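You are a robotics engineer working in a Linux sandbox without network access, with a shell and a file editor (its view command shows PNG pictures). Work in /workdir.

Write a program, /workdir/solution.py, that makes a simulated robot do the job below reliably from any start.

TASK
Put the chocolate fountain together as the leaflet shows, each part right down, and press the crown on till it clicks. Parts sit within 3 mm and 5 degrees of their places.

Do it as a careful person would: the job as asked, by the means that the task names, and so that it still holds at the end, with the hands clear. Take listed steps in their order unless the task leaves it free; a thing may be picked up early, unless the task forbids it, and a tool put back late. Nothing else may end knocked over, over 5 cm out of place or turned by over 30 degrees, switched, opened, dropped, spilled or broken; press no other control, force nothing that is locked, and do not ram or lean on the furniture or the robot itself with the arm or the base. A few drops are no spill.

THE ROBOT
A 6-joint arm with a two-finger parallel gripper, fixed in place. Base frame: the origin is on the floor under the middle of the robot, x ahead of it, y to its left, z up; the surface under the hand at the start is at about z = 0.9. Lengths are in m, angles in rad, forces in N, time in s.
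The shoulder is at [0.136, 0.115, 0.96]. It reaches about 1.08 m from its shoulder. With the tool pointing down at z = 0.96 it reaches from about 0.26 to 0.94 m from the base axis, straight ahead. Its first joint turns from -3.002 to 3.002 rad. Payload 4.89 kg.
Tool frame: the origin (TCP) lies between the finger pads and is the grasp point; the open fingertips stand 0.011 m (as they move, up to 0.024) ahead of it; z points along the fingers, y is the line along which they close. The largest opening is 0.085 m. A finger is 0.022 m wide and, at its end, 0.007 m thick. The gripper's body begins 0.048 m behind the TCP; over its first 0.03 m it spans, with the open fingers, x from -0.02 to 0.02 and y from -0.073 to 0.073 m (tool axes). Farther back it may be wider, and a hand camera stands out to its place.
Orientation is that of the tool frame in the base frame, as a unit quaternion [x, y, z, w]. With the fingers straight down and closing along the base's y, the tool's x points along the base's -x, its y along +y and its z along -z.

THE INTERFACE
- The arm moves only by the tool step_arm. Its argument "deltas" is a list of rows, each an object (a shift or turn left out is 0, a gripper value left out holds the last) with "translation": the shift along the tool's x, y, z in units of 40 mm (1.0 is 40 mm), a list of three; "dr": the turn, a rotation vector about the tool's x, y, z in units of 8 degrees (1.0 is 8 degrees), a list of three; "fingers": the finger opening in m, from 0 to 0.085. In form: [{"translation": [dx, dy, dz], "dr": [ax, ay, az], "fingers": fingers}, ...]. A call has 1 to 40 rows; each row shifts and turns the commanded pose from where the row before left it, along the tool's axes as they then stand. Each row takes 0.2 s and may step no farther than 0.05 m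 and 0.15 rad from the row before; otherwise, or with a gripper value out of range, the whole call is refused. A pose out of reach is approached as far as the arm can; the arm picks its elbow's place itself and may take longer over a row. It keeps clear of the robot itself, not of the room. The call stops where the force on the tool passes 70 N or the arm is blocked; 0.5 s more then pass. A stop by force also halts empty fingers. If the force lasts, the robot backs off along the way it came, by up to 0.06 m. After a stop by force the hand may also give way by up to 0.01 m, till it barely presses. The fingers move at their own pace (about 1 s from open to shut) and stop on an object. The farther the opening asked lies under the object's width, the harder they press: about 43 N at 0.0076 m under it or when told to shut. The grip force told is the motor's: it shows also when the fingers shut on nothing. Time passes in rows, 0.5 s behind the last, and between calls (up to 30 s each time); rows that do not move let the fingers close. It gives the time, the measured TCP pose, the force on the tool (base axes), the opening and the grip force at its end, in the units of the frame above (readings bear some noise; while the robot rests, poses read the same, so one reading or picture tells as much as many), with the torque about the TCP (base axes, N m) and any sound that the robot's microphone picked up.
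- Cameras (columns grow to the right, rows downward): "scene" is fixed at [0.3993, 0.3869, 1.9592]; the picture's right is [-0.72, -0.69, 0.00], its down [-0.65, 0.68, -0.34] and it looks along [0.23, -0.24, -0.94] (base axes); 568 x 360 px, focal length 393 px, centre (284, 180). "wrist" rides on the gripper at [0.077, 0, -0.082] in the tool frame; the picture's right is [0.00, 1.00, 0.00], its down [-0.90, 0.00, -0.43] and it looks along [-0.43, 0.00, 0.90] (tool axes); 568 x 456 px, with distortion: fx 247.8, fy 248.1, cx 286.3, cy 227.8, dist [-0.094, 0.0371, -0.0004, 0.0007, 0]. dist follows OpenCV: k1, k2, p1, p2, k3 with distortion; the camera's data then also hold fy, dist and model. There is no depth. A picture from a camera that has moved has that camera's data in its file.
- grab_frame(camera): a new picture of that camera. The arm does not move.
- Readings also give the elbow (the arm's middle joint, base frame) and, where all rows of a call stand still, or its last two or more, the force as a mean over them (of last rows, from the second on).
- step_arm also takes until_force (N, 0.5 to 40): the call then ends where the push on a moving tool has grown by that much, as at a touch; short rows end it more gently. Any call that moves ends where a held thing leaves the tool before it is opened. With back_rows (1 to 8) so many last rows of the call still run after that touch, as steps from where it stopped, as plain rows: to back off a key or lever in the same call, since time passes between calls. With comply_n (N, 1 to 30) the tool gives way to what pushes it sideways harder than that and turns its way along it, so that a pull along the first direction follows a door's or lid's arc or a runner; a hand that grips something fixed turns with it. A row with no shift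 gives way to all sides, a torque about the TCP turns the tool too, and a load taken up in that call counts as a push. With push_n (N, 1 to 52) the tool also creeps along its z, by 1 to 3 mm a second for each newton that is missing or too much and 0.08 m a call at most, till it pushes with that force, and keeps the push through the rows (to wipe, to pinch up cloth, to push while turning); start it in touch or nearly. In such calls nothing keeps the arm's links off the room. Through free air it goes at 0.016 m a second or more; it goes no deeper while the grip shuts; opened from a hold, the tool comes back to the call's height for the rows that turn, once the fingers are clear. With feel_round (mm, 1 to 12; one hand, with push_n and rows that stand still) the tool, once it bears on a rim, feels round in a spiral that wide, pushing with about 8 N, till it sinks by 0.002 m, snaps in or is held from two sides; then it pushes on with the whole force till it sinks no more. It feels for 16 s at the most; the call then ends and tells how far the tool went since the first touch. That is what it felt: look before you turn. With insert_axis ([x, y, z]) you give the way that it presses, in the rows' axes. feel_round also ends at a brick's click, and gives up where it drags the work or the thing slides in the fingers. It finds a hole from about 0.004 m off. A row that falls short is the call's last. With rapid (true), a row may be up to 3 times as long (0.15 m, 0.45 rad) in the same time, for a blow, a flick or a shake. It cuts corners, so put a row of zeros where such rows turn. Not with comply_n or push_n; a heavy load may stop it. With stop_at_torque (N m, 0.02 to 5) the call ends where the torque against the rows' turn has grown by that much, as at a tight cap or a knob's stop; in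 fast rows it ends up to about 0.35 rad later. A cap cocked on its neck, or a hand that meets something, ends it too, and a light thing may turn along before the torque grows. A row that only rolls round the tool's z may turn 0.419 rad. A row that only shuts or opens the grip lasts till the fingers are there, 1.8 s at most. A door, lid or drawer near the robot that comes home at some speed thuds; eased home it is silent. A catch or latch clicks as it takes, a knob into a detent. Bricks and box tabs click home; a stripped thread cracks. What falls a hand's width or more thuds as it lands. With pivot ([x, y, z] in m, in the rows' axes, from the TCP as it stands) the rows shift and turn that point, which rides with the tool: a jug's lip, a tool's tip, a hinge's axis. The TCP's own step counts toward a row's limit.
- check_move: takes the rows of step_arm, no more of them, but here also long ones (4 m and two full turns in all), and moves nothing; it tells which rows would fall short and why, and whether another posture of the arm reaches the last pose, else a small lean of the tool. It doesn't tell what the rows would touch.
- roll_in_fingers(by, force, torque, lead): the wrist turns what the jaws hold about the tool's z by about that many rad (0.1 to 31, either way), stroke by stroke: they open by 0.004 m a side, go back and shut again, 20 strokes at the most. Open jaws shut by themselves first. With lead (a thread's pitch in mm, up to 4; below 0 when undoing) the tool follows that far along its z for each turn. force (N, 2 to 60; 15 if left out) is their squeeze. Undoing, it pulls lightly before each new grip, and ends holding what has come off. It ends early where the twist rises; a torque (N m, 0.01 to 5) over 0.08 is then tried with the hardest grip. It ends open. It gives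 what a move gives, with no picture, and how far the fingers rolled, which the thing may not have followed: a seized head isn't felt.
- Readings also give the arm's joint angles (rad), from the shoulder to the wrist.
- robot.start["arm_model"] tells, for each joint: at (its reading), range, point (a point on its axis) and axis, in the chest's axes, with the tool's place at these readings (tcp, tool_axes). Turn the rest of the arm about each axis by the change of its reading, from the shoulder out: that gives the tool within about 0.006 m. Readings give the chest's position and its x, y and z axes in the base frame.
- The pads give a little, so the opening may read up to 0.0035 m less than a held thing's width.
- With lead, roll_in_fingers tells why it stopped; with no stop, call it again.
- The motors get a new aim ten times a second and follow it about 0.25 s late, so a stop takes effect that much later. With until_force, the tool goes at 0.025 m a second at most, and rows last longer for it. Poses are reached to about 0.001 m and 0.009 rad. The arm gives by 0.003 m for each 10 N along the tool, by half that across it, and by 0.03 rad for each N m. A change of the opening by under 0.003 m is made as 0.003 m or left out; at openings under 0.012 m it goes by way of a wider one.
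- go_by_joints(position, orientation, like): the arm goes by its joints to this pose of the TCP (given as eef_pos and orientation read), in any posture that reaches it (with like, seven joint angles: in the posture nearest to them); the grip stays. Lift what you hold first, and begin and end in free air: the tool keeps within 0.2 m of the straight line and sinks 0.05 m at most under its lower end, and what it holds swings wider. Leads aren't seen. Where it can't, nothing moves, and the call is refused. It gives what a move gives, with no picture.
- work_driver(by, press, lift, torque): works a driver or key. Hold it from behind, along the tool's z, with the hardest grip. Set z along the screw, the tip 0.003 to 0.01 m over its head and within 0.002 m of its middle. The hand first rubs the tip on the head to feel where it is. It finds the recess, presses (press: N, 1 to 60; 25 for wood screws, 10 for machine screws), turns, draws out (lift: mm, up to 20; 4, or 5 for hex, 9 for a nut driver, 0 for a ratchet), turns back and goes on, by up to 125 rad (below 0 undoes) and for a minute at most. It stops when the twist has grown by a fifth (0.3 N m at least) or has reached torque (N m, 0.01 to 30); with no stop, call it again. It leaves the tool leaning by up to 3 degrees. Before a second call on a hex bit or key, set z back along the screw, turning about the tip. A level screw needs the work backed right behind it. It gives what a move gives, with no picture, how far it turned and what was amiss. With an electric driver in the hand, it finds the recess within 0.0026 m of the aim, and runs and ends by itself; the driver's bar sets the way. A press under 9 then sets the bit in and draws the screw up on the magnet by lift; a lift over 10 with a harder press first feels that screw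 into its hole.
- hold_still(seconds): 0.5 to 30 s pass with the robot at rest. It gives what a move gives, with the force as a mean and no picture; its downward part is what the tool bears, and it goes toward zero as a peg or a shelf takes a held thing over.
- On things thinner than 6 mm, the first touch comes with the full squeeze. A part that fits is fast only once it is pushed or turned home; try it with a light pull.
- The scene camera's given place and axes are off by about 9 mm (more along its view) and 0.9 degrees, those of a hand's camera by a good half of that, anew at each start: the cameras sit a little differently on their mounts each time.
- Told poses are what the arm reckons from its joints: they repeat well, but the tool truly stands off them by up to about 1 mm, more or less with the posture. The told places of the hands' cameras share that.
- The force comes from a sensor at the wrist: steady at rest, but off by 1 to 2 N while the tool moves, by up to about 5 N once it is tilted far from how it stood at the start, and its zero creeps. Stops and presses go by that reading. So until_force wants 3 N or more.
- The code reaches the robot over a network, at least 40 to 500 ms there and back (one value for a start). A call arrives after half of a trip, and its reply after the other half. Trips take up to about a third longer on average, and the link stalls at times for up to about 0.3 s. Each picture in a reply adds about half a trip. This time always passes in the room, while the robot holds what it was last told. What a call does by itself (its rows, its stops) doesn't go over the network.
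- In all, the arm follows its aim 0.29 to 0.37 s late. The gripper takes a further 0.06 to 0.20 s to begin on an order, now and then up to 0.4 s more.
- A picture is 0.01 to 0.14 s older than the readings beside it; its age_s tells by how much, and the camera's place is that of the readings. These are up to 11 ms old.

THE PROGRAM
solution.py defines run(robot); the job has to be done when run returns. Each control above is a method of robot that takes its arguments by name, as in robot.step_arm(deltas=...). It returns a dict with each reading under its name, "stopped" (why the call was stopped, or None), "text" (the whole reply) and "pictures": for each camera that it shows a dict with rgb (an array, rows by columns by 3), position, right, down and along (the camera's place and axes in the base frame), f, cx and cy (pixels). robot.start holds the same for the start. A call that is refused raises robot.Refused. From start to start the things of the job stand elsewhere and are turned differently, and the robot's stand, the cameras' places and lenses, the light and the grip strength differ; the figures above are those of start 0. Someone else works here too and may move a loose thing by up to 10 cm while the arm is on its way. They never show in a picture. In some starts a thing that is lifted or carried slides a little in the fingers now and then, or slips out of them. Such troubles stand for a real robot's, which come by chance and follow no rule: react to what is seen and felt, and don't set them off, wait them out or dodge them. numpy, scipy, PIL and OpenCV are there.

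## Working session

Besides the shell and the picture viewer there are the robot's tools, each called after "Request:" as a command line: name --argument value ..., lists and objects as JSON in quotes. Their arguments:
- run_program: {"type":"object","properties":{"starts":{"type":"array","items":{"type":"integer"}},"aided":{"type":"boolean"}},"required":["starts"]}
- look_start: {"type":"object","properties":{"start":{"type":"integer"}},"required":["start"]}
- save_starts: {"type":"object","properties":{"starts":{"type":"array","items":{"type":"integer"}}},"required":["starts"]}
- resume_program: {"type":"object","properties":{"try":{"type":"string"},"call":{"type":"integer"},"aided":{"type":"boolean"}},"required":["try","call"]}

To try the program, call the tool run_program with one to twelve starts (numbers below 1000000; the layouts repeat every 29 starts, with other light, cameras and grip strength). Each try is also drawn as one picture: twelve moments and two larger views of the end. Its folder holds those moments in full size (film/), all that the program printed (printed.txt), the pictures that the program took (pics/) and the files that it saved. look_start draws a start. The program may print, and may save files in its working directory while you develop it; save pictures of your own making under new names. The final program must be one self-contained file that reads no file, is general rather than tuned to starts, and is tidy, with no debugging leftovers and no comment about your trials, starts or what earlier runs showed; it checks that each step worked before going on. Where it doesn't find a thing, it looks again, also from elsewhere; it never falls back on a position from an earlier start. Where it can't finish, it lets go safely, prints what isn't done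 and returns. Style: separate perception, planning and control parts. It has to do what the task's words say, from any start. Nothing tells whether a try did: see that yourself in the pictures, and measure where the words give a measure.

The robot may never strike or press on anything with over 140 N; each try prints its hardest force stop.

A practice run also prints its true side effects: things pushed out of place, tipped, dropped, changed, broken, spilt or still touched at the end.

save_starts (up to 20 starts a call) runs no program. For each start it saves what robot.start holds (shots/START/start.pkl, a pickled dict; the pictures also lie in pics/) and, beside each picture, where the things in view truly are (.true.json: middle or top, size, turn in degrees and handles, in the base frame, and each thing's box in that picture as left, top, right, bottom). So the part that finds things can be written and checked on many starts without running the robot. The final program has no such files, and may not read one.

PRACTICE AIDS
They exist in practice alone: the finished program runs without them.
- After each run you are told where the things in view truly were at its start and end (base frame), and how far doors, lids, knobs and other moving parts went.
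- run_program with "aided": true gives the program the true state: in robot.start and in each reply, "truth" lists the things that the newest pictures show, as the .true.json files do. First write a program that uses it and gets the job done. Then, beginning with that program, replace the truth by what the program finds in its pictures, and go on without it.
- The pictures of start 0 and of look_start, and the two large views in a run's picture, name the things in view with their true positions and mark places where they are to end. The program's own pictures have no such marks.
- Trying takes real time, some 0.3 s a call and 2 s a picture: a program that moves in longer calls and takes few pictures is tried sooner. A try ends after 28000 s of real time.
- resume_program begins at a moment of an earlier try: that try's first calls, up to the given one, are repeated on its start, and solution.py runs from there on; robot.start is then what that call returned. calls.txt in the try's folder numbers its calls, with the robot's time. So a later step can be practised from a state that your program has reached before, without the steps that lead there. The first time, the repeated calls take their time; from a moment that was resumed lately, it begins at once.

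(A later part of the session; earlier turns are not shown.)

```bash
cd /workdir; md5sum solution.py tmp/solution_040.py; diff -r src tmp/src_040 && echo same; wc -l solution.py src/*; ls dev
```

```text
80d6bf684ffebcc48c796031140d12db  solution.py
80d6bf684ffebcc48c796031140d12db  tmp/solution_040.py
same
  2045 solution.py
   287 src/10_models.py
   511 src/20_perception.py
   560 src/30_planning.py
   110 src/40_control.py
   611 src/50_task.py
  4124 total
auger_check.py
common.py
dims.py
dry.py
dry1.py
dry2.py
dry3.py
dry_aug.py
dry_trace.py
dry_why.py
geo.py
harness.py
logs.py
offs.py
offs_pic.py
probe.py
r208.py
shapes0.py
t1.py
t10.py
t11.py
t12.py
t13.py
t14.py
t15.py
t16.py
t17.py
t18.py
t19.py
t2.py
t20.py
t3.py
t4.py
t5.py
t6.py
t7.py
t8.py
t9.py
u253.py
u253b.py
x_drop.py
x_flip.py
x_jolt.py
x_level.py
```

```bash
cd /workdir; cat src/20_perception.py
```

```text
# ======================================================================== perception

class Mount:
    """How the wrist camera truly sits: a shift and a turn in its own axes."""

    def __init__(self):
        self.error = np.zeros(6)
        self.spread = np.array([6 * MM] * 3 + [0.7 * DEG] * 3)


class View:
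    """A picture with its camera, and the hand as it stood."""

    def __init__(self, picture, mount, tool=None, opening=None):
        self.mount, self.tool = mount, tool
        self.told = Pose(np.array(picture["position"], float), Rotation.from_matrix(
            np.array([picture[k] for k in ("right", "down", "along")]).T).as_matrix())
        self.focal = np.array([picture["f"], picture.get("fy", picture["f"])])
        self.centre = np.array([picture["cx"], picture["cy"]])
        self.lens = picture.get("dist", np.zeros(5))
        self.image = cv2.GaussianBlur(np.float32(picture["rgb"]), (0, 0), 0.6)
        self.opening = opening
        self.update()
        gx, gy = (cv2.Sobel(self.image, cv2.CV_32F, *d, scale=1 / 8) for d in ((1, 0), (0, 1)))
        xx, yy, xy = ((a * b).mean(2) for a, b in ((gx, gx), (gy, gy), (gx, gy)))
        self.grain = np.sqrt(np.percentile(xx + yy, 25))
        self.sharp = np.dstack([xx - yy, 2 * xy]) / (xx + yy + 4 + 9 * self.grain ** 2)[..., None]
        self.broad = cv2.GaussianBlur(self.sharp, (0, 0), 1.2)
        self.busy = ndimage.maximum_filter(np.sqrt(xx + yy), 15) > 8 + 2 * self.grain
        self.grey = ndimage.maximum_filter(self.image.min(2) > 0.75 * self.image.max(2), 7)
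        self.white = cv2.GaussianBlur(self.image.min(2), (0, 0), 1.0)

    def update(self):
        """Apply the mount's error, and blank out the gripper."""
        error = self.mount.error
        self.eye = self.told.p + self.told.R @ error[:3]
        self.axes = self.told.R @ turn(error[3:])
        blocked = np.zeros(self.image.shape[:2], np.uint8)
        if self.tool is not None:
            for prism in hand_prisms(self.opening):
                corners = np.clip(self.project(self.tool.p + prism @ self.tool.R.T), -4000, 4000)
                cv2.fillConvexPoly(blocked, cv2.convexHull(np.int32(np.rint(corners))), 1)
        blocked[[0, -1]] = blocked[:, [0, -1]] = 1
        self.free = cv2.dilate(blocked, np.ones((7, 7), np.uint8)) == 0

    def project(self, points):
        local = (points - self.eye) @ self.axes
        depth = np.maximum(local[..., 2], 5 * MM)
        x, y = local[..., 0] / depth, local[..., 1] / depth
        k1, k2, p1, p2 = self.lens[:4]
        r2 = np.minimum(x * x + y * y, 3)
        gain = 1 + k1 * r2 + k2 * r2 * r2
        return np.stack([x * gain + 2 * p1 * x * y + p2 * (r2 + 2 * x * x),
                         y * gain + p1 * (r2 + 2 * y * y) + 2 * p2 * x * y], -1) * self.focal + self.centre

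    def pixels(self, uv):
        """Row and column indices, kept inside the picture."""
        rows, cols = self.free.shape
        return (np.clip(np.rint(uv[..., 1]), 0, rows - 1).astype(int),
                np.clip(np.rint(uv[..., 0]), 0, cols - 1).astype(int))

    @staticmethod
    def sample(image, uv):
        uv = np.float32(uv)
        return cv2.remap(image, uv[..., 0], uv[..., 1], cv2.INTER_CUBIC, borderMode=cv2.BORDER_REPLICATE)


@dataclass
class Outline:
    """A body's edge points in a view."""
    points: np.ndarray      # base frame
    uv: np.ndarray          # in the picture
    normal: np.ndarray      # across the edge, in the picture
    gain: np.ndarray        # pixels along the normal for a shift of the point


def outline(view, body, others=(), spacing=3.0, cropped=True):
    """The edge points of a body that a view shows, about `spacing` pixels apart."""
    body = body.in_room(view.tool)
    axes = shortest_turn(UP, body.axis)
    step = spacing * norm(view.eye - body.middle) / view.focal[0]
    points, tangents = body.shape.edges((view.eye - body.foot) @ axes, step)
    points, tangents = body.foot + points @ axes.T, tangents @ axes.T
    uv = view.project(points)
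    slope = np.stack([view.project(points + 1e-5 * e) - uv for e in np.eye(3)], -1) / 1e-5
    along = np.einsum("nij,nj->ni", slope, tangents)
    normal = unit(along)[:, ::-1] * [1, -1]
    keep = norm(along) * step > 0.25 * spacing
    if cropped:
        keep &= view.free[view.pixels(uv)]
    for other in others:
        other = other.in_room(view.tool)
        if other.shape is not body.shape and keep.any() and _may_hide(other, body, view.eye):
            axes = shortest_turn(UP, other.axis)
            keep &= ~other.shape.hides((points - other.foot) @ axes, (view.eye - other.foot) @ axes)
    return Outline(points[keep], uv[keep], normal[keep], np.einsum("ni,nij->nj", normal, slope)[keep])


def _may_hide(other, body, eye):
    sizes = [np.arcsin(min(1.0, np.hypot(b.shape.radius, b.shape.height / 2) / norm(b.middle - eye)))
             for b in (other, body)]
    return angle_between(other.middle - eye, body.middle - eye) < sum(sizes)


def find_edges(view, edge, reach):
    """How far along its normal each point's edge lies, and how much that counts."""
    steps = np.arange(-reach - 4, reach + 4.01, 0.5)
    line = edge.uv[:, None] + steps[:, None] * edge.normal[:, None]
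    tangent = edge.normal[:, None, ::-1] * [1, -1]
    profile = sum(view.sample(view.image, line + k * tangent) for k in (-1, 0, 1)) / 3
    slope = profile[:, 2:] - profile[:, :-2]
    strength = norm(slope) / np.sqrt(3)
    crisp = strength - norm(ndimage.uniform_filter1d(slope, 13, axis=1)) / np.sqrt(3)
    strength, crisp = strength[:, 6:-6], crisp[:, 7:-7]
    steps = steps[6:-6]
    left, here, right = strength[:, :-2], strength[:, 1:-1], strength[:, 2:]
    merit = np.where((here >= right) & (here > left),
                     np.sqrt(np.maximum(crisp, 0)) * np.exp(-(steps[2:-2] / reach) ** 2), 0)
    index = np.arange(len(merit)), merit.argmax(1)
    left, here, right = left[index], here[index], right[index]
    offset = steps[2:-2][index[1]] + 0.25 * (left - right) / np.minimum(left - 2 * here + right, -1e-6)
    weight = np.clip((crisp[index] - 1 - 2 * view.grain) / 12, 0, 1) * (merit[index] > 0)
    return np.where(weight > 0, offset, 0), weight


def _robust(weight, offset, reach):
    """Weights for a least-squares fit that count far edges less."""
    return weight / (1 + (4 * offset / reach) ** 2) / (0.5 * reach) ** 2


def _doubled(normal):
    """A direction with its angle doubled, so that its sign does not count."""
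    return np.stack([normal[:, 0] ** 2 - normal[:, 1] ** 2, 2 * normal[:, 0] * normal[:, 1]], 1)


def _tally(edge, directions, free):
    """How well the picture's edge directions at an outline's points agree with it: (sums, counts).

    One straight edge is not enough: the points that run the rarer way have to agree as well.
    """
    normals = _doubled(edge.normal)
    agreement, counts = (directions * normals).sum(-1) * free, free.sum(-1)
    rare = normals @ normals.sum(0) < 0
    ceiling = 0.25 + (agreement[..., rare].sum(-1) + 1) / (free[..., rare].sum(-1) + 2)
    return np.minimum(agreement.sum(-1), ceiling * counts), counts


def _streak(view, feet, axis):
    """How much whiter than both its sides the middle line of augers is: (sums, counts)."""
    line = feet[:, None] + np.linspace(0.05, 0.95, 20)[:, None] * AUGER.height * axis
    aside = unit(np.cross(line - view.eye, axis)) * 1.5 * AUGER.radius
    middle, left, right = (view.pixels(view.project(line + k * aside)) for k in (0, -1, 1))
    step = view.white[middle] - np.maximum(view.white[left], view.white[right])
    return (np.clip(step / 25, -1, 1) * view.free[middle]).sum(1), view.free[middle].sum(1)


def joint_support(bodies, views, others=()):
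    """How well the pictures bear out some bodies: about 0 for not at all, up to 1."""
    total, count = 0.0, 0
    for view, body in product(views, bodies):
        edge = outline(view, body, [*bodies, *others])
        if len(edge.uv):
            sums, counts = _tally(edge, view.sample(view.sharp, edge.uv[None])[0], np.ones(len(edge.uv)))
            total, count = total + sums, count + counts
        if body.shape is AUGER and len(bodies) == 1:
            placed = body.in_room(view.tool)
            sums, counts = _streak(view, placed.foot[None], placed.axis)
            total, count = total + sums[0], count + counts[0]
    return total / (count + 12)


def support(body, views, others=()):
    return joint_support([body], views, others)


@dataclass
class Guess:
    """A body with how far its point at height `pivot`, and its axis, may be off."""
    body: Body
    shift: object = 5 * MM
    tilt: object = 5 * DEG
    pivot: float = 0.0


def fit(guesses, views, others=(), reaches=(4, 3, 2, 2, 1.5), calibrate=False):
    """Move the bodies, and the camera's mount if asked, till their edges lie on the pictures'."""
    bodies = [guess.body for guess in guesses]
    mount, size = views[0].mount, 5 * len(bodies) + 6
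    for reach in reaches:
        normal_matrix, pull = np.zeros((size, size)), np.zeros(size)

        def add(columns, jacobian, wanted, weight):
            normal_matrix[np.ix_(columns, columns)] += jacobian.T @ (jacobian * weight[:, None])
            pull[columns] += jacobian.T @ (weight * wanted)

        mount_columns = np.arange(size - 6, size)
        add(mount_columns, np.eye(6), -mount.error * calibrate,
            1 / (mount.spread * (1 if calibrate else 1e-5)) ** 2)
        sideways = [shortest_turn(UP, body.axis)[:, :2] for body in bodies]
        for i, (guess, body) in enumerate(zip(guesses, bodies)):
            own = 5 * i + np.arange(5)
            add(own[:3], np.eye(3), guess.body.at(guess.pivot) - body.at(guess.pivot),
                np.ones(3) / np.square(guess.shift))
            add(own[3:], sideways[i], guess.body.axis - body.axis, np.ones(3) / np.square(guess.tilt))
            for view in views:
                edge = outline(view, body, [*bodies, *others])
                if not len(edge.uv):
                    continue
                offset, weight = find_edges(view, edge, reach)
                frame = view.tool.R if body.held else np.eye(3)
                moment = np.cross(edge.points - body.in_room(view.tool).at(guess.pivot), edge.gain)
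                jacobian = np.hstack([
                    edge.gain @ frame, moment @ frame @ np.cross(body.axis, sideways[i].T).T,
                    -edge.gain @ view.told.R, -np.cross(edge.points - view.eye, edge.gain) @ view.axes])
                add(np.r_[own, mount_columns], jacobian, offset, _robust(weight, offset, reach))
        step = np.linalg.solve(normal_matrix, pull)
        for i, (guess, body) in enumerate(zip(guesses, bodies)):
            axis = unit(body.axis + sideways[i] @ step[5 * i + 3:5 * i + 5])
            foot = body.at(guess.pivot) + step[5 * i:5 * i + 3] - guess.pivot * axis
            bodies[i] = replace(body, foot=foot, axis=axis)
        if calibrate:
            mount.error = mount.error + step[-6:]
            for view in views:
                view.update()
    return bodies


def calibrate(base, views):
    """Find the camera's mount from views of the base from many sides; gives the base."""
    mount, best = views[0].mount, (-1.0, None, None)
    for offset in sorted(product((0, -7 * MM, 7 * MM), repeat=3), key=np.count_nonzero):
        mount.error = np.r_[offset, 0, 0, 0]
        for view in views:
            view.update()
        start = Guess(base.shifted(views[0].told.R @ offset), 10 * MM, pivot=BASE.height / 2)
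        found, = fit([start], views, reaches=(10, 8, 6, 6, 4, 4, 3, 2, 2, 1.5), calibrate=True)
        best = max(best, (support(found, views), found, mount.error), key=lambda item: item[0])
        if best[0] > 0.8:
            break
    mount.error = best[2]
    for view in views:
        view.update()
    return best[1]


# ------------------------------------------------------------------------ finding things

SURE, PLAUSIBLE = 0.55, 0.42    # support
WELL_INSIDE = 12 * MM           # of the mat's edge, so that a part does not rock on it


@dataclass(frozen=True)
class Mat:
    """The draining mat; its x points away from the robot, across its short side."""
    centre: np.ndarray
    azimuth: float
    half = np.array([0.16, 0.39])

    @property
    def axes(self):
        return turn(self.azimuth * UP)[:2, :2]

    def local(self, points):
        return (points[..., :2] - self.centre) @ self.axes

    def point(self, x, y, z=MAT_Z):
        return np.append(self.centre + self.axes @ [x, y], z)

    def inset(self, points):
        """How far inside the edge points lie."""
        return (self.half - np.abs(self.local(points))).min(-1)


def resting(body, mat, shift=4 * MM):
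    """The guess for a loose body: it stands flat if it is on end and well on the mat."""
    half, axis = body.shape.height / 2, UP * np.sign(body.axis[2])
    level = 2 * DEG if body.shape is BASE else 12 * DEG     # the base may have a foot off the mat
    if (angle_between(body.axis, axis) < level and mat.inset(body.middle) > WELL_INSIDE
            and abs(body.middle[2] - half - MAT_Z) < 5 * MM):
        flat = Body(body.shape, np.append(body.middle[:2], MAT_Z + half) - half * axis, axis)
        return Guess(flat, np.array([shift, shift, 0.2 * MM]), (1 if body.shape is AUGER else 0.1) * DEG)
    return Guess(body, shift, 5 * DEG, body.shape.height / 2)


def _plan_grid(z, pitch):
    """Points all over the counter within the arm's reach."""
    x, y = np.meshgrid(np.arange(0.25, 1.15, pitch), np.arange(-0.9, 1.0, pitch), indexing="ij")
    return np.dstack([x, y, np.full_like(x, z)])


def _mean_over(views, points, value):
    """For each point, the mean of value(view, pixels) over the views that show it."""
    total, seen = np.zeros(points.shape[:-1]), np.zeros(points.shape[:-1])
    for view in views:
        index = view.pixels(view.project(points))
        free = view.free[index] & ((points - view.eye) @ view.axes[:, 2] > 0)
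        total += free * value(view, index)
        seen += free
    return total / np.maximum(seen, 1)


def _blueness(view, index):
    red, green, blue = np.moveaxis(view.image[index] + 1, -1, 0)
    return np.clip(np.log(blue / red), 0, 0.3) / 0.3 * (green > 1.04 * red) * (blue > 0.95 * green) * (blue > 45)


def _redness(view, index):
    red, green, blue = np.moveaxis(view.image[index] + 1, -1, 0)
    return (red > 1.9 * green) & (blue > 0.62 * green) & (red > 60)


def find_mat(views, pitch=4 * MM):
    """Where a rectangle of the mat's size covers the most blue, or None."""
    grid = _plan_grid(MAT_Z, pitch)
    blue = np.float32(_mean_over(views, grid, _blueness))
    offsets = np.moveaxis(np.mgrid[-110:111, -110:111], 0, -1) * pitch
    best = (0.25, None)
    for azimuth in np.arange(-15, 15.1, 0.5) * DEG:
        inside = np.float32(np.clip(Mat(np.zeros(2), azimuth).inset(offsets) / pitch + 0.5, 0, 1))
        cover = cv2.filter2D(blue, -1, inside / inside.sum(), borderType=cv2.BORDER_CONSTANT)
        if cover.max() > best[0]:
            best = (cover.max(), Mat(grid[cover > cover.max() - 5e-4][:, :2].mean(0), azimuth))
    return best[1]


def red_spots(views, mat):
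    """Places round the largest red patch near the mat, where the base may stand."""
    grid = _plan_grid(MAT_Z + 0.06, 4 * MM)
    near = (mat.inset(grid) > -0.2) & (mat.local(grid)[..., 0] < mat.half[0])
    red = ndimage.gaussian_filter(_mean_over(views, grid, _redness) * near, 9)
    peak = grid[np.unravel_index(np.argmax(red), red.shape)]
    return grid[(norm(grid - peak) < 0.07) & (red.max() > 0.25)][:, :2]


def busy_spots(views, mat, known, margin):
    """Places on and round the mat with edges near them that no known body explains."""
    spots = _plan_grid(MAT_Z + 0.015, 4 * MM).reshape(-1, 3)
    (x, y), (deep, wide) = mat.local(spots).T, mat.half
    spots = spots[(x > -deep - margin - 0.1) & (x < deep + 0.02) & (np.abs(y) < wide + margin)]
    for body in known:
        if body.tilt < 45 * DEG:
            spots = spots[norm(spots[:, :2] - body.middle[:2]) > min(body.shape.radius, BASE.radius)]
        else:
            spots = spots[body.distance(spots) > 8 * MM]
    return spots[_mean_over(views, spots, lambda view, index: view.busy[index]) > 0.45][:, :2]


def _shifted_evidence(view, edge, shifts):
    """How well an outline lies on the picture's edges at each of many shifts: (sums, counts)."""
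    index = view.pixels(view.project(edge.points + shifts[:, None]))
    return _tally(edge, view.broad[index], view.free[index])


def _evidence(view, shape, axis, feet):
    """A quick, coarse support for a shape at many places close together: (sums, counts)."""
    if shape is AUGER:
        return _streak(view, feet, axis)
    sample = Body(shape, feet.mean(0), axis)
    edge = outline(view, sample, spacing=4 + shape.radius / 0.015, cropped=False)
    return _shifted_evidence(view, edge, feet - sample.foot)


def _scan(shape, axis, spots, views, mat, keep):
    """The best few places for a shape that rests with its axis one way: (score, body)."""
    floor = np.interp(mat.inset(spots), [-0.01, 0.01], [COUNTER_Z, MAT_Z])
    feet = np.c_[spots, floor + shape.depth_under_middle(angle_between(axis, UP))] - axis * shape.height / 2
    _, tiles = np.unique(np.floor(spots / 0.07) @ [1, 1000], return_inverse=True)
    total, count = np.zeros(len(spots)), np.zeros(len(spots))
    for tile, view in product(range(tiles.max() + 1), views):
        members = np.flatnonzero(tiles == tile)
        if view.free[view.pixels(view.project(feet[members] + axis * shape.height / 2))].any():
            sums, counts = _evidence(view, shape, axis, feet[members])
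            total[members] += sums
            count[members] += counts
    score, best = total / (count + 15), []
    for _ in range(keep):
        i = np.argmax(score)
        best.append((score[i], Body(shape, feet[i], axis)))
        score[norm(spots - spots[i]) < 0.015] = -1
    return best


def detect(shape, tilts, spots, views, mat, known):
    """Search the spots for a shape that rests at one of the tilts; gives (support, body)."""
    best = (0.0, None)
    for tilt in tilts:
        ways = max(1, int(np.sin(tilt) * np.pi * max(shape.height, 2 * shape.radius) / (6 * MM)))
        places = spots
        if ways > 1:
            middles = np.c_[spots, np.full(len(spots), MAT_Z + 0.015)]
            places = spots[_mean_over(views, middles, lambda view, index: view.grey[index]) > 0.45]
        if not len(places):
            continue
        axes = [np.sin(tilt) * heading(2 * np.pi * k / ways) + np.cos(tilt) * UP for k in range(ways)]
        hits = [hit for axis in axes for hit in _scan(shape, axis, places, views, mat, 4 if ways == 1 else 3)]
        for _, body in sorted(hits, key=lambda hit: -hit[0])[:10]:
            body, = fit([Guess(body, 6 * MM, 8 * DEG, shape.height / 2)], views, known, (4, 3, 3, 2, 2, 1.5))
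            if abs(body.middle[2] - shape.depth_under_middle(body.tilt) - MAT_Z + 4 * MM) < 12 * MM:
                best = max(best, (support(body, views, known), body), key=lambda hit: hit[0])
        if best[0] > SURE:
            break
    return best


def find_parts(shapes, views, mat, known, margin):
    """What is found of some shapes, first of those that stand: a list of (support, body)."""
    found = {}
    for standing, shape in product((True, False), shapes):
        if shape not in found:
            others = [*known, *(body for _, body in found.values())]
            score, body = detect(shape, shape.rests[:1] if standing else shape.rests,
                                 busy_spots(views, mat, others, margin), views, mat, others)
            print('     detect', shape.name, standing, round(score, 2))  # dbg
            if score > (SURE if standing else PLAUSIBLE):
                found[shape] = score, body
    return list(found.values())


def _likeliest(shape, axes, points, pivot, views, frame):
    """The ten best bodies with one of the axes and their pivot at one of the points of a frame."""
    hits = []
    for axis in axes:
        feet = points - pivot * axis
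        sums, counts = np.sum([_evidence(view, shape, frame.R @ axis, frame.p + feet @ frame.R.T)
                               for view in views], axis=0)
        score = sums / (counts + 15)
        hits += [(score[i], Body(shape, feet[i], axis)) for i in np.argsort(-score)[:2]]
    return [body for _, body in sorted(hits, key=lambda hit: -hit[0])[:10]]


def find_in_hand(held, pivot, view, others):
    """Where a part is between the pads: (support, body).

    It may have slid or turned; the greater the turn, the more support it takes to believe it.
    """
    side = np.cross([0, 1, 0], held.axis)
    slides = np.array([a * held.axis + b * side for a, b in product(np.arange(-32, 9, 2), np.arange(-9, 10))]) * MM
    points = held.at(pivot) + slides[slides @ held.axis > pivot - held.shape.height - 8 * MM]
    axes = [turn([0, tilt, 0]) @ held.axis for tilt in np.arange(-20 * DEG, 20 * DEG, 1.2 * MM / max(pivot, 30 * MM))]
    hits = []
    for body in [held, *_likeliest(held.shape, axes, points, pivot, [view], view.tool)]:
        leeway = np.array([1.5, 0.5, 1.5])
        found, = fit([Guess(replace(body, held=True), leeway * MM, leeway * DEG, pivot)],
                     [view], others, (3, 2, 2, 1.5, 1.5))
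        hits.append((support(found, [view], others), found))
    best = max(hits, key=lambda hit: hit[0] - 0.8 * angle_between(hit[1].axis, held.axis))
    return hits[0] if hits[0][0] > 0.88 * best[0] else best


def find_askew(near, rise, views, others):
    """Where a part is that may hang or lean, up to `rise` over a body: (support, body)."""
    pivot = near.shape.height / 2
    points = near.middle + np.array(list(product((-3, 0, 3), (-3, 0, 3), np.arange(0, rise / MM, 2.5)))) * MM
    axes = [shortest_turn(UP, near.axis) @ turn(tilt * heading(azimuth)) @ UP for tilt in np.arange(0, 31, 6) * DEG
            for azimuth in np.linspace(0, 2 * np.pi, 1 + int(tilt / DEG), False)]
    starts = _likeliest(near.shape, axes, points, pivot, views, Pose(np.zeros(3), np.eye(3)))
    bodies = [fit([Guess(body, 4 * MM, 5 * DEG, pivot)], views, others)[0] for body in [near, *starts]]
    return max(((support(body, views, others), body) for body in bodies), key=lambda hit: hit[0])


def find_near(near, views, mat, others):
    """Where exactly a loose part is that rests about like a body: (support, body)."""
    body, = fit([resting(near, mat)], views, others, (6, 4, 3, 2, 2, 1.5))
    score = support(body, views, others)
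    if score < SURE + 0.08 and len(views) > 1:
        askew = find_askew(near, 15 * MM, views, others)
        if askew[0] > max(SURE, score + 0.1):
            return askew
    return score, body


def find_stack(stack, views, others, span, pitch):
    """The stack, which may have been shifted sideways by up to `span`: (support, bodies)."""
    def settled(shift):
        for reach in (3, 2, 1.5, 1.5):
            bodies = [body.shifted(shift) for body in stack]
            normal_matrix, pull = np.eye(2) / (3 * MM) ** 2, np.zeros(2)
            for view, body in product(views, bodies):
                edge = outline(view, body, [*bodies, *others])
                if len(edge.uv):
                    offset, weight = find_edges(view, edge, reach)
                    weight = _robust(weight, offset, reach)
                    normal_matrix += edge.gain[:, :2].T @ (edge.gain[:, :2] * weight[:, None])
                    pull += edge.gain[:, :2].T @ (weight * offset)
            shift = shift + np.append(np.linalg.solve(normal_matrix, pull), 0)
        bodies = [body.shifted(shift) for body in stack]
        return joint_support(bodies, views, others) - 0.1 * norm(shift) / span, bodies

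    shifts = np.array([(x, y, 0) for x, y in product(np.arange(-span, span + pitch / 2, pitch), repeat=2)])
    score = np.zeros(len(shifts))
    for view, body in product(views, stack):
        edge = outline(view, body, [*stack, *others])
        score += np.concatenate([_shifted_evidence(view, edge, some)[0] for some in np.array_split(shifts, 16)])
    peaks = [np.zeros(3)]
    for _ in range(3):
        peaks.append(shifts[np.argmax(score)])
        score[norm(shifts - peaks[-1]) < 2.5 * pitch] = -np.inf
    return max(map(settled, peaks), key=lambda hit: hit[0])


def is_gone(body, views, others):
    """Whether views that should show most of a body show nothing of it."""
    views = [view for view in views if len(outline(view, body, others).uv)
             > max(30, 0.7 * len(outline(view, body, cropped=False).uv))]
    if not views:
        return False
    body, = fit([Guess(body, 2 * MM, 2 * DEG, body.shape.height / 2)], views, others)
    print('     seen', body.shape.name, round(support(body, views, others), 2))  # dbg
    return support(body, views, others) < 0.3
```

```bash
cd /workdir; cat dev/u253b.py; cat src/50_task.py
```

```text
from u253 import *
S.truth_error=lambda b:''
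show=lambda b:f'{b.middle*1e3} {b.axis} tilt {b.tilt/S.DEG:.1f}'
found=S.find_parts(S.SHAPES[1:],first,mat,[base],.08)
for s,b in found: print(b.shape.name,round(s,2),show(b))
bodies=S.fit([S.resting(b,mat) for b in [base]+[b for s,b in found]],first,calibrate=True)
print(mount.error*[1e3,1e3,1e3,57.3,57.3,57.3])
t=[b for b in bodies if b.shape is S.UPPER_TOWER][0]; others=[b for b in bodies if b is not t]
print(show(t))
ims=[]
for close in ((154,156),(172,174),(218,220),(352,354)):
    cl=[view(n) for n in close]
    print(close,'gone',S.is_gone(t,cl,others))
    s,n=S.find_near(t,cl,mat,others); print('  near',round(s,2),[round(S.support(n,[v],others),2) for v in cl],show(n))
    ims+=[overlay(v,[n],3,(184,60,384,230)) for v in cl]
tile(ims[:6],'/workdir/tmp/m.png')


# ======================================================================== looking about

# Rounds of views, each wider than the last: a point (x, y) of the mat, distance, azimuth, lean.
TOURS = (
    [(-0.08, y, 0.46, 0, 10) for y in (-0.25, 0, 0.25)] + [(-0.08, 0.22, 0.36, 80, 22), (-0.08, -0.22, 0.36, -80, 22)],
    [(x, y, 0.42, 60 * np.sign(y), 0) for x, y in ((0, -0.35), (-0.25, -0.3), (-0.25, 0), (-0.25, 0.3), (0, 0.35))],
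    [(x, y, 0.34, 0, -10) for x in (0.05, -0.2) for y in np.sign(x) * np.linspace(-0.45, 0.45, 5)],
)


class Scout:
    """Moves the camera about and keeps the room's bodies up to date."""

    def __init__(self, arm, room):
        self.arm, self.room = arm, room
        self.stack = [BASE]

    def others(self, *shapes):
        """The known bodies but for some, with the one in the hand."""
        held = [] if self.arm.held is None else [self.arm.held]
        return [body for body in [*self.room.bodies.values(), *held] if body.shape not in shapes]

    def remember(self, bodies):
        self.room.bodies.update((body.shape, body) for body in bodies)

    def bearing(self, point):
        """The direction from the shoulder to a point, in degrees."""
        x, y, _ = point - self.room.kinematics.shoulder
        return np.arctan2(y, x) / DEG

    def look_at(self, target, distance, azimuth, lean):
        """A list with one view of a point, or an empty one if the hand cannot get there."""
        pose = plan_sight(self.room, target, distance, azimuth * DEG, lean * DEG, self.arm.opening)
        if pose is None:
            return []
        try:
            self.arm.travel(pose)
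        except NoWay:
            return []
        return [self.arm.look()]

    def tour(self, stops):
        return [view for x, y, *way in stops for view in self.look_at(self.room.mat.point(x, y), *way)]

    # -------------------------------------------------------------------- the loose parts

    def locate_mat(self):
        """Find the mat from above, or else by sweeping the counter with the wrist camera."""
        self.room.mat = find_mat([self.arm.look_from_above()])
        if self.room.mat is None:
            spots = [0.65 * heading(azimuth * DEG) + MAT_Z * UP for azimuth in (-50, -25, 0, 25, 50)]
            views = [view for spot in spots for view in self.look_at(spot, 0.5, self.bearing(spot), 10)]
            self.room.mat = find_mat(views)
        if self.room.mat is None:
            raise DeadEnd("the mat is not to be found")

    def locate_base(self):
        """Find the base and, from views all round it, the camera's mount; gives the views."""
        room = self.room
        for stops in (TOURS[0][:3], TOURS[1], TOURS[2]):
            views = self.tour(stops)
            room.mat = find_mat(views) or room.mat
            _, base = detect(BASE, [0], red_spots(views, room.mat), views, room.mat, [])
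            if base is None:
                continue
            views += (self.tour(TOURS[0][3:4]) + self.look_at(base.middle, 0.24, 150, -45)
                      + self.look_at(base.middle, 0.27, 0, 40) + self.tour(TOURS[0][4:])
                      + self.look_at(base.middle, 0.24, -120, -35))
            base = calibrate(base, views)
            print(' base', [round(support(base, [view]), 2) for view in views])  # dbg
            if support(base, views) > SURE and not is_gone(base, views[-1:], []):
                room.mat = find_mat(views[:len(stops)]) or room.mat
                room.bodies[BASE] = base
                return views
        raise DeadEnd("the base is not to be found")

    def survey(self):
        """Find the base and all the loose parts afresh."""
        room = self.room
        room.bodies.clear()
        room.unsure = True
        views = self.locate_base()
        self.remember(body for _, body in find_parts(SHAPES[1:], views, room.mat, self.others(), 0.08))
        self.remember(fit([resting(body, room.mat) for body in self.others()], views, calibrate=True))
        print(' mount', self.arm.mount.error * [1e3, 1e3, 1e3, 57.3, 57.3, 57.3])  # dbg
        self.search()
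        if AUGER in room.bodies and room.bodies[AUGER].tilt < 45 * DEG:
            room.peg = Body(PEG, room.bodies[AUGER].foot, UP)

    def search(self):
        """Look all round for the parts whose places are not known, and closely at doubtful finds."""
        room = self.room
        for stops, margin in zip(TOURS, (0.08, 0.2, 0.3)):
            room.unsure = len(room.bodies) < len(SHAPES)
            if room.unsure:
                views = self.tour(stops)
                self.forget_moved(views)
                missing = [shape for shape in SHAPES if shape not in room.bodies]
                print(' search', [shape.name for shape in missing])  # dbg
                finds = find_parts(missing, views, room.mat, self.others(), margin)
                self.remember(body for _, body in finds)
                for score, body in finds:
                    if score < SURE:
                        self.refit(body.shape, self.look_closely(body))
        room.unsure = len(room.bodies) < len(SHAPES)

    def look_closely(self, body):
        """A view of a loose part, or two unless it stands flat on the mat; the slender auger is seen from two sides."""
        azimuth = self.bearing(body.middle)
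        if body.shape is AUGER and not body.lies:
            return self.look_at(body.middle, 0.24, azimuth + 45, 40) + self.look_at(body.middle, 0.24, azimuth - 45, 40)
        views = self.look_at(body.middle, 0.28, azimuth, 10)
        if abs(body.axis[2]) < np.cos(3 * DEG) or self.room.mat.inset(body.middle) < WELL_INSIDE or not views:
            views += self.look_at(body.middle, 0.22, azimuth + 70, 10)
        return views

    def forget_moved(self, views):
        """Forget the loose parts that are no longer where they were; gives whether there were any."""
        gone = [shape for shape, body in self.room.bodies.items()
                if shape not in self.stack and is_gone(body, views, self.others())]
        for shape in gone:
            print('gone:', shape.name)  # dbg
            del self.room.bodies[shape]
        return bool(gone)

    def refit(self, shape, views):
        """Update a loose part from close views; forget it if they do not show it there."""
        before, others = self.room.bodies.pop(shape), self.others()
        if not views:
            return False
        score, body = find_near(before, views, self.room.mat, others)
        if np.pi in shape.rests:
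            flipped_score, flipped = find_near(before.flipped, views, self.room.mat, others)
            print('  flipped', round(score, 2), round(flipped_score, 2))  # dbg
            if flipped_score > max(SURE, score + 0.05):
                score, body = flipped_score, flipped
        score = min(score, 1.8 * support(body, views[-1:], others))
        print('  refit', shape.name, round(score, 2), (body.middle - before.middle) * 1e3, round(body.tilt / DEG, 1), truth_error(body))  # dbg
        if score > PLAUSIBLE:
            self.room.bodies[shape] = body
        return score > PLAUSIBLE

    def inspect(self, shape):
        """Look closely at a loose part, and find it anew if it has been moved; gives the views."""
        for _ in range(4):
            if shape not in self.room.bodies:
                self.search()
            if shape not in self.room.bodies:
                break
            views = self.look_closely(self.room.bodies[shape])
            if self.forget_moved(views):
                self.search()
            elif self.refit(shape, views):
                return views
        raise DeadEnd(f"the {shape.name} is not to be found")

    # -------------------------------------------------------------------- the stack

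    def follow_stack(self, views, needed=PLAUSIBLE):
        """Update the stack for a small shift as a whole; gives whether the views show it."""
        stack = [self.room.bodies[shape] for shape in self.stack]
        score, bodies = find_stack(stack, views, self.others(*self.stack), 8 * MM, 0.8 * MM)
        print('  stack', round(score, 2), (bodies[0].foot - stack[0].foot)[:2] * 1e3, truth_error(bodies[0]))  # dbg
        if score > needed:
            self.remember(bodies)
        return score > needed

    def search_stack(self):
        """Look for a stack that has been moved, and for what has been moved with it."""
        room, views = self.room, self.tour(TOURS[0][:3])
        riders = [shape for shape, body in room.bodies.items() if shape not in self.stack and room.over_base(body)]
        hits = [find_stack([room.bodies[shape] for shape in group], views, self.others(*group), 0.12, 3 * MM)
                for group in (self.stack, self.stack + riders)]
        score, bodies = max(hits, key=lambda hit: hit[0])
        print('  search stack', round(score, 2), len(bodies), (bodies[0].foot - room.bodies[BASE].foot)[:2] * 1e3, truth_error(bodies[0]))  # dbg
        if score > PLAUSIBLE:
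            self.remember(bodies)
            room.move_mat(find_mat(views) or room.mat)
            print('  mat', room.mat, room.peg and room.peg.foot)  # dbg
            if self.forget_moved(views):
                self.search()

    def refit_seated(self, shapes, views, play):
        """Parts of the stack may be off sideways by their play, but hardly in height or tilt."""
        leeway = np.array([play, play, 0.2 * MM])
        guesses = [Guess(self.room.bodies[shape], leeway, (2 if shape is AUGER else 0.1) * DEG) for shape in shapes]
        self.remember(fit(guesses, views, self.others(*shapes), (3, 2, 1.5, 1.5)))

    def measure_stack(self):
        """Look at the stack from two sides, and find it anew if it has been moved; gives the views."""
        for _ in range(2):
            top = self.room.bodies[self.stack[-1]].middle
            azimuth = self.bearing(top)
            views = self.look_at(top, 0.22, azimuth + 50, 25) + self.look_at(top, 0.22, azimuth - 50, 25)
            if views and self.follow_stack(views):
                return views
            self.search_stack()
        raise DeadEnd("the base is not to be found")

    def refit_base(self):
        """Measure how the bare base stands."""
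        views = self.measure_stack()
        base, = fit([Guess(self.room.bodies[BASE], pivot=BASE.height / 2)], views, self.others(BASE))
        self.remember(fit([resting(base, self.room.mat)], views, self.others(BASE)))
        print('  base now', self.room.bodies[BASE].tilt / DEG, truth_error(self.room.bodies[BASE]))  # dbg

    def check_seated(self, step, needed=PLAUSIBLE):
        """Add a part to the stack if it is seen on its seat; note where else on the stack it is."""
        self.room.bodies.setdefault(step.shape, seat_of(self.room, step))   # there it would hide the stack
        views = self.measure_stack()
        seat, others = seat_of(self.room, step), self.others(step.shape)
        body, = fit([Guess(seat, 3 * MM, 3 * DEG)], views, others, (6, 4, 3, 2, 2, 1.5))
        score = support(body, views, others)
        if score < SURE:
            score, body = find_askew(seat, passing_height(self.room, seat, self.stack) + 15 * MM, views, others)
        print('  seating', round(score, 2), (body.foot - seat.foot) * 1e3, round(angle_between(body.axis, seat.axis) / DEG, 1), truth_error(body))  # dbg
        debug(views[0], [body, *[self.room.bodies[s] for s in self.stack]])  # dbg
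        self.room.bodies.pop(step.shape, None)
        if score < needed:
            return False
        highest = 8 * MM if step.shape is CROWN else 3 * MM
        if norm(body.foot - seat.foot) > highest or angle_between(body.axis, seat.axis) > 4.5 * DEG:
            self.room.bodies[step.shape] = body
            return False
        self.room.bodies[step.shape] = body if step.shape is CROWN else seat
        self.stack.append(step.shape)
        self.refit_seated([step.onto, step.shape], views, 1.5 * MM)
        return True


# ======================================================================== the job

# Where to aim in repeated tries, along and across the way the hand faces.
NUDGES = np.array([(0, 0), (0, 0), (1.5, 0), (-1.5, 0), (0, 1.5), (0, -1.5)]) * MM
GIVE = np.diag([0.15, 0.15, 0.3]) * MM      # of the arm for each newton, in the tool's axes
MOST_TROUBLES = 14      # with any one step


class Job:
    def __init__(self, robot):
        self.room = Room(Kinematics(robot.start))
        self.arm = Arm(robot, self.room)
        self.scout = Scout(self.arm, self.room)
        self.home = self.arm.tool
        self.grip = None
        self.tried = {shape: [] for shape in SHAPES}    # grips, so that a poor one is not repeated
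        self.clicked = False

    # -------------------------------------------------------------------- handling

    @property
    def holding(self):
        return self.arm.held is not None and self.arm.opening > self.grip.width / 5

    def take(self, shape, goal=None, rise=0.0):
        """Take hold of a part; gives whether the hold suits setting it on a goal from `rise` above."""
        arm, room = self.arm, self.room
        views = self.scout.inspect(shape)
        direct = goal and plan_grip(room, shape, arm.joints, self.tried[shape], goal, rise)
        plan = direct or plan_grip(room, shape, arm.joints, self.tried[shape])
        if plan is None:
            raise DeadEnd(f"there is no way to grip the {shape.name}")
        grip, held, pose = plan
        self.grip = grip
        print('  grip lean', round(np.arctan2(-held.axis[0], -held.axis[2]) / DEG), 'z', pose.R[:, 2], bool(direct))  # dbg
        hover = hover_over(grip, room.bodies[shape])
        self.tried[shape].append(pose)
        arm.fingers(grip.open_width)
        arm.travel(pose.shifted(hover))
        if not self.scout.refit(shape, views + [arm.look()]) or room.bodies[shape].axis @ pose.R @ held.axis < 0.5:
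            self.tried[shape].pop()
            raise Trouble(f"the {shape.name} has been moved")
        pose = nearest_tool_pose(pose, held, room.bodies[shape])
        arm.move(pose.shifted(0.9 * hover))
        if arm.line(pose, until_force=5) and norm(arm.tool.p - pose.p) > 3 * MM:
< truncated 65 characters >the {shape.name}")
        print('  at grip', (arm.tool.p - pose.p) @ pose.R * 1e3, arm.force)  # dbg
        arm.fingers(0)
        print('  closed', round(arm.opening * 1e3, 1), arm.force)  # dbg
        if abs(arm.opening - grip.width + 1.5 * MM) > 4 * MM:
            raise Trouble(f"the fingers missed the {shape.name}")
        self.tried[shape].pop()
        arm.held = grip.squared(room.bodies.pop(shape).in_hand(arm.tool))
        return bool(direct)

    def lift(self):
        """Raise the held part off the stack, or out from among its neighbours."""
        arm, room = self.arm, self.room
        part = arm.held.in_room(arm.tool)
        if room.over_base(part):
            shift = max(passing_height(room, part, self.scout.stack) + 15 * MM, 0) * room.bodies[BASE].axis
        else:
            shift = plan_lift(room, arm.aim, arm.opening, arm.held, 35 * MM) * (part.foot[2] < MAT_Z + 0.1)
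        arm.move(arm.aim.shifted(shift), stride=0.008)

    def check_hold(self, view, refine=False):
        """See where the held part is between the pads; gives whether it has slid or turned."""
        arm, others = self.arm, self.scout.others(self.grip.shape)
        if not self.holding:
            raise Trouble(f"the {self.grip.shape.name} slipped out")
        if isinstance(self.grip, RimGrip):
            return False
        score, held = find_in_hand(arm.held, self.grip.pinch, view, others)
        slid = support(arm.held, [view], others) < 0.65 * score
        print('  held', (held.middle - arm.held.middle) * 1e3, round(angle_between(held.axis, arm.held.axis) / DEG, 1), round(support(arm.held, [view], others), 2), round(score, 2), 'SLID' * int(slid), 'open', round(arm.opening * 1e3, 1), truth_error((held if slid or refine else arm.held).in_room(arm.tool)))  # dbg
        debug(view, [held, *[self.room.bodies[s] for s in self.scout.stack if s in self.room.bodies]])  # dbg
        if slid or refine:
            arm.held = held
        return slid

    def lower(self, goal, height, **options):
        """Bring the held part to a height over a goal, allowing for how the arm lags its aim."""
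        arm = self.arm
        lag = across(arm.held.in_room(arm.aim).foot - arm.held.in_room(arm.tool).foot, goal.axis)
        shift = height * goal.axis + limited(lag, 1.5 * MM)
        why = arm.line(nearest_tool_pose(arm.aim, arm.held, goal).shifted(shift), **options)
        print('  lower', round(height * 1e3), 'lag', lag[:2] * 1e3, 'err', (arm.held.in_room(arm.tool).foot - goal.at(height)) * 1e3, arm.force)  # dbg
        return why

    def height_over(self, goal):
        return (self.arm.held.in_room(self.arm.tool).foot - goal.foot) @ goal.axis

    def release(self, beside=()):
        """Let go of a part that has been set down, and rise clear of it and of those beside it."""
        arm, room, grip = self.arm, self.room, self.grip
        body = room.bodies[grip.shape] = arm.held.in_room(arm.tool)
        arm.fingers(grip.open_width)
        arm.held = None
        taller = max(room.bodies[shape].top[2] for shape in (grip.shape, *beside)) - body.top[2]
        hover = hover_over(grip, body)
        arm.move(arm.aim.shifted(hover + taller * unit(hover)))
        arm.fingers(0.085)

    def put_down(self):
        """Set the held part on a free place of the mat, as upright as can be."""
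        arm = self.arm
        self.check_hold(arm.look())
        pose = plan_parking(self.room, self.grip, arm.held, arm.aim, arm.joints)
        print('  park', pose.p, 'tilt', round(arm.held.in_room(pose).tilt / DEG), 'z', pose.R[:, 2])  # dbg
        arm.travel(pose.shifted(55 * MM * UP))
        self.check_hold(arm.look())
        retreat = self.grip.retreat(arm.held.in_room(pose).axis)
        if retreat.any():
            self.tip_over(pose, retreat)
        else:
            arm.line(pose.shifted(-10 * MM * UP), until_force=4)
            self.release()

    def tip_over(self, pose, retreat):
        """Stand the held tier on its edge, and draw the fingers out from under it."""
        arm = self.arm
        arm.line(pose, until_force=4)
        arm.fingers(self.grip.open_width)
        arm.held, self.room.unsure = None, True
        debug(arm.look(), [])  # dbg
        arm.move(arm.aim.shifted(retreat))
        debug(arm.look(), [])  # dbg
        arm.move(arm.aim.shifted(60 * MM * UP))
        arm.fingers(0.085)

    # -------------------------------------------------------------------- the steps

    def level_base(self):
        """Set the base further onto the mat if it rocks on the mat's edge."""
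        arm, room = self.arm, self.room
        base = room.bodies[BASE]
        goal = plan_footing(room) if base.tilt > 2 * DEG else None
        if goal is None:
            return
        self.take(BASE, goal, 10 * MM)
        print('  level', base.middle, room.mat.inset(base.middle), goal.middle, room.mat.inset(goal.middle))  # dbg
        try:
            arm.move(arm.aim.shifted(16 * MM * UP), stride=0.004)
            self.lower(goal, 10 * MM, stride=0.008)
        finally:
            arm.line(arm.aim.shifted(-20 * MM * UP), until_force=6)
            self.release()
        self.scout.refit_base()

    def make_room(self):
        """Put aside the parts that the stack would hem in, and what is in their way."""
        stack = self.scout.stack
        for _ in SHAPES:
            shape = plan_clearing(self.room, stack, self.arm.joints)
            if shape is None:
                break
            print('aside:', shape.name)  # dbg
            if shape in stack:
                stack.remove(shape)
            self.take(shape)
            self.lift()
            self.put_down()

    def sight_stack(self, step, view):
        """Measure the stack in the view that shows the held part; gives whether it could be done."""
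        seen = self.scout.follow_stack([view], PLAUSIBLE if step.shape is BASIN else SURE)
        if seen:
            self.scout.refit_seated([step.onto], [view], 0.3 * MM)
        return seen

    def take_aim(self, step):
        """Hold the part well over its seat and in line with it; gives whether the stack was seen."""
        arm, room, scout = self.arm, self.room, self.scout
        for _ in range(4):
            goal = seat_of(room, step)
            rise = sighting_height(room, step, goal, scout.stack)
            cost, pose = plan_placing(room, self.grip, arm.held, goal, rise, arm.joints)
            print('  place cost', round(cost, 2), 'z', pose.R[:, 2])  # dbg
            if not np.isfinite(cost):
                break
            arm.travel(pose.shifted(rise * goal.axis))
            view = arm.look()
            self.check_hold(view, refine=step.shape is not AUGER)
            seen = self.sight_stack(step, view)
            goal, part = seat_of(room, step), arm.held.in_room(arm.tool)
            if norm(part.foot - goal.at(rise)) < 5 * MM and angle_between(part.axis, goal.axis) < 3 * DEG:
                return seen
        raise Trouble(f"the {step.shape.name} cannot be set on as it is held")

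    def is_down(self, step, goal):
        """Whether the held part has come to bear on its seat; it may have slid on the way."""
        near = 6 * MM if step.shape is CROWN else 3 * MM
        if abs(self.height_over(goal)) > near:
            self.check_hold(self.arm.look())
        print('  height', round(self.height_over(goal) * 1e3, 1), 'tilt', round(angle_between(self.arm.held.in_room(self.arm.tool).axis, goal.axis) / DEG, 1))  # dbg
        return abs(self.height_over(goal)) < near

    def thread(self, step, ahead, aside):
        """Lower the held part onto its seat, aiming off by a nudge; gives whether it got there."""
        arm, room = self.arm, self.room
        seen = self.take_aim(step)
        goal = seat_of(room, step)
        self.lower(goal, self.height_over(goal) - 2 * MM)
        met = self.lower(goal, step.sleeve + 6 * MM, until_force=4)
        view = arm.look()
        slid = self.check_hold(view)
        if not (step.shape is not BASIN and self.sight_stack(step, view) or seen):
            raise Trouble("the stack does not show where it was")
        if met or slid:
            return False
        side = arm.tool.R[:, 1]
        goal = seat_of(room, step).shifted(ahead * np.cross(side, goal.axis) + aside * side)
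        self.lower(goal, step.sleeve + 4 * MM, until_force=4)
        self.lower(goal, step.sleeve + 2 * MM, until_force=4)
        self.lower(goal, -8 * MM, until_force=6)
        if self.is_down(step, goal):
            return True
        arm.line(arm.aim.shifted(-max(self.height_over(goal) + 8 * MM, 0) * goal.axis), until_force=6)
        return self.is_down(step, goal)

    def centre(self):
        """Ease a seated part toward the base's axis, so that the play of the fits does not add up."""
        arm, base = self.arm, self.room.bodies[BASE]
        for _ in range(2):
            off = across(base.foot - arm.held.in_room(arm.tool).foot, base.axis)
            print('  centre', off[:2] * 1e3, arm.force)  # dbg
            if norm(off) < 0.5 * MM or arm.line(arm.aim.shifted(limited(off, 0.8 * MM)), until_force=3):
                break
        print('  centred', across(base.foot - arm.held.in_room(arm.tool).foot, base.axis)[:2] * 1e3, arm.force)  # dbg

    def fit_part(self, step):
        """Fetch a part, set it on its seat and see that it sits there."""
        arm, room, scout = self.arm, self.room, self.scout
        goal = seat_of(room, step)
        for _ in range(4):
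            direct = self.take(step.shape, goal, sighting_height(room, step, goal, scout.stack))
            self.lift()
            if direct:
                break
            self.put_down()
        else:
            raise Trouble(f"the {step.shape.name} cannot be stood upright")
        self.check_hold(arm.look())
        for nudge in NUDGES:
            if self.thread(step, *nudge):
                break
            print('again:', step.shape.name)  # dbg
            self.lift()
        else:
            raise Trouble(f"the {step.shape.name} does not go down")
        if step.shape is not AUGER:
            self.centre()
        self.release(scout.stack)
        if not scout.check_seated(step):
            raise Trouble(f"the {step.shape.name} does not sit on its seat")

    def press_crown(self):
        """Press on the crown's rim with the fingertips, ever harder, till it clicks."""
        arm, crown = self.arm, self.room.bodies[CROWN]
        if not arm.clicks:
            pose = plan_press(self.room, crown, arm.joints)
            arm.fingers(PRESS_OPENING)
            arm.travel(pose.shifted(25 * MM * crown.axis))
            unloaded = arm.rest()
            arm.line(pose.shifted(-8 * MM * crown.axis), until_force=4)
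            print('  touch', (arm.tool.p - pose.p) * 1e3, arm.force, pose.R[:, 2])  # dbg
            while (not arm.clicks and (arm.force - unloaded) @ crown.axis < 55
                   and (pose.p - arm.tool.p) @ crown.axis < 10 * MM):
                arm.move(arm.aim.shifted(-8 * pose.R @ GIVE @ pose.R.T @ crown.axis))
                print('  press', (arm.tool.p - pose.p) * 1e3, arm.force - unloaded, arm.opening)  # dbg
            arm.back_off(pose.p + 30 * MM * crown.axis - arm.aim.p)
            arm.fingers(0.085)
        self.scout.stack.remove(CROWN)
        if not self.scout.check_seated(LEAFLET[-1]):
            arm.clicks = 0
            raise Trouble("the crown does not sit on its seat")
        if not arm.clicks:
            raise Trouble("the crown has not clicked")
        self.clicked = True

    # -------------------------------------------------------------------- the whole

    @property
    def step(self):
        return LEAFLET[min(len(self.scout.stack), len(LEAFLET)) - 1]

    def free_hand(self):
        """Put down what the hand still holds, or else open it and rise."""
        arm = self.arm
        arm.rest(1.0)
        if self.holding:
            self.lift()
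            self.put_down()
        else:
            if arm.held is not None:
                arm.held, self.room.unsure = None, True
            elif self.grip and arm.opening < self.grip.open_width - 5 * MM:
                arm.fingers(self.grip.open_width)
            arm.rise(60 * MM)
            arm.fingers(0.085)

    def recover(self):
        """Free the hand and see how things stand."""
        scout, bodies = self.scout, self.room.bodies
        self.free_hand()
        if BASE not in bodies:
            return
        step = self.step
        if step.shape in bodies:
            scout.measure_stack()
        else:
            scout.check_seated(step, SURE)
        scout.search()
        if step.shape not in bodies:
            scout.check_seated(step)

    def assemble(self):
        self.scout.locate_mat()
        troubles, shaken, reached = 0, False, 0
        while not self.clicked:
            if len(self.scout.stack) > reached:
                troubles, reached = 0, len(self.scout.stack)
            try:
                if shaken:
                    self.recover()
                shaken = False
                if BASE not in self.room.bodies:
                    self.scout.survey()
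                print(' ' + self.step.shape.name)  # dbg
                if CROWN in self.scout.stack:
                    self.press_crown()
                    continue
                if self.scout.stack == [BASE]:
                    self.level_base()
                self.make_room()
                self.arm.clicks = 0
                self.fit_part(self.step)
            except Trouble as trouble:
                print(f"Trouble: {trouble}.")
                troubles, shaken = troubles + trouble.weight, True
                if troubles > MOST_TROUBLES:
                    raise

    def let_go(self):
        """Free the hand; what cannot be put aside is set down right where it is."""
        try:
            self.free_hand()
        finally:
            if self.arm.held is not None:
                self.arm.line(self.arm.aim.shifted((COUNTER_Z - self.arm.aim.p[2]) * UP), until_force=4)
                self.release()

    def withdraw(self):
        """Go back to where the hand began, unless the fountain now stands near there."""
        if hand_gap(self.room, self.home, self.arm.opening) > 50 * MM:
            self.arm.travel(self.home)

    def report(self):
        left = [f"set on the {step.shape.name}" for step in LEAFLET if step.shape not in self.scout.stack]
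        if self.clicked:
            print("The fountain is put together and its crown has clicked.")
        else:
            print("Not done: " + ", ".join([*left, "press the crown on"]) + ".")


def run(robot):
    job = Job(robot)

    def attempt(stage):
        try:
            stage()
        except (Trouble, robot.Refused) as trouble:
            print(f"Giving up: {trouble}.")

    attempt(job.assemble)
    if not job.clicked:
        attempt(job.let_go)
    attempt(job.withdraw)
    job.report()
```

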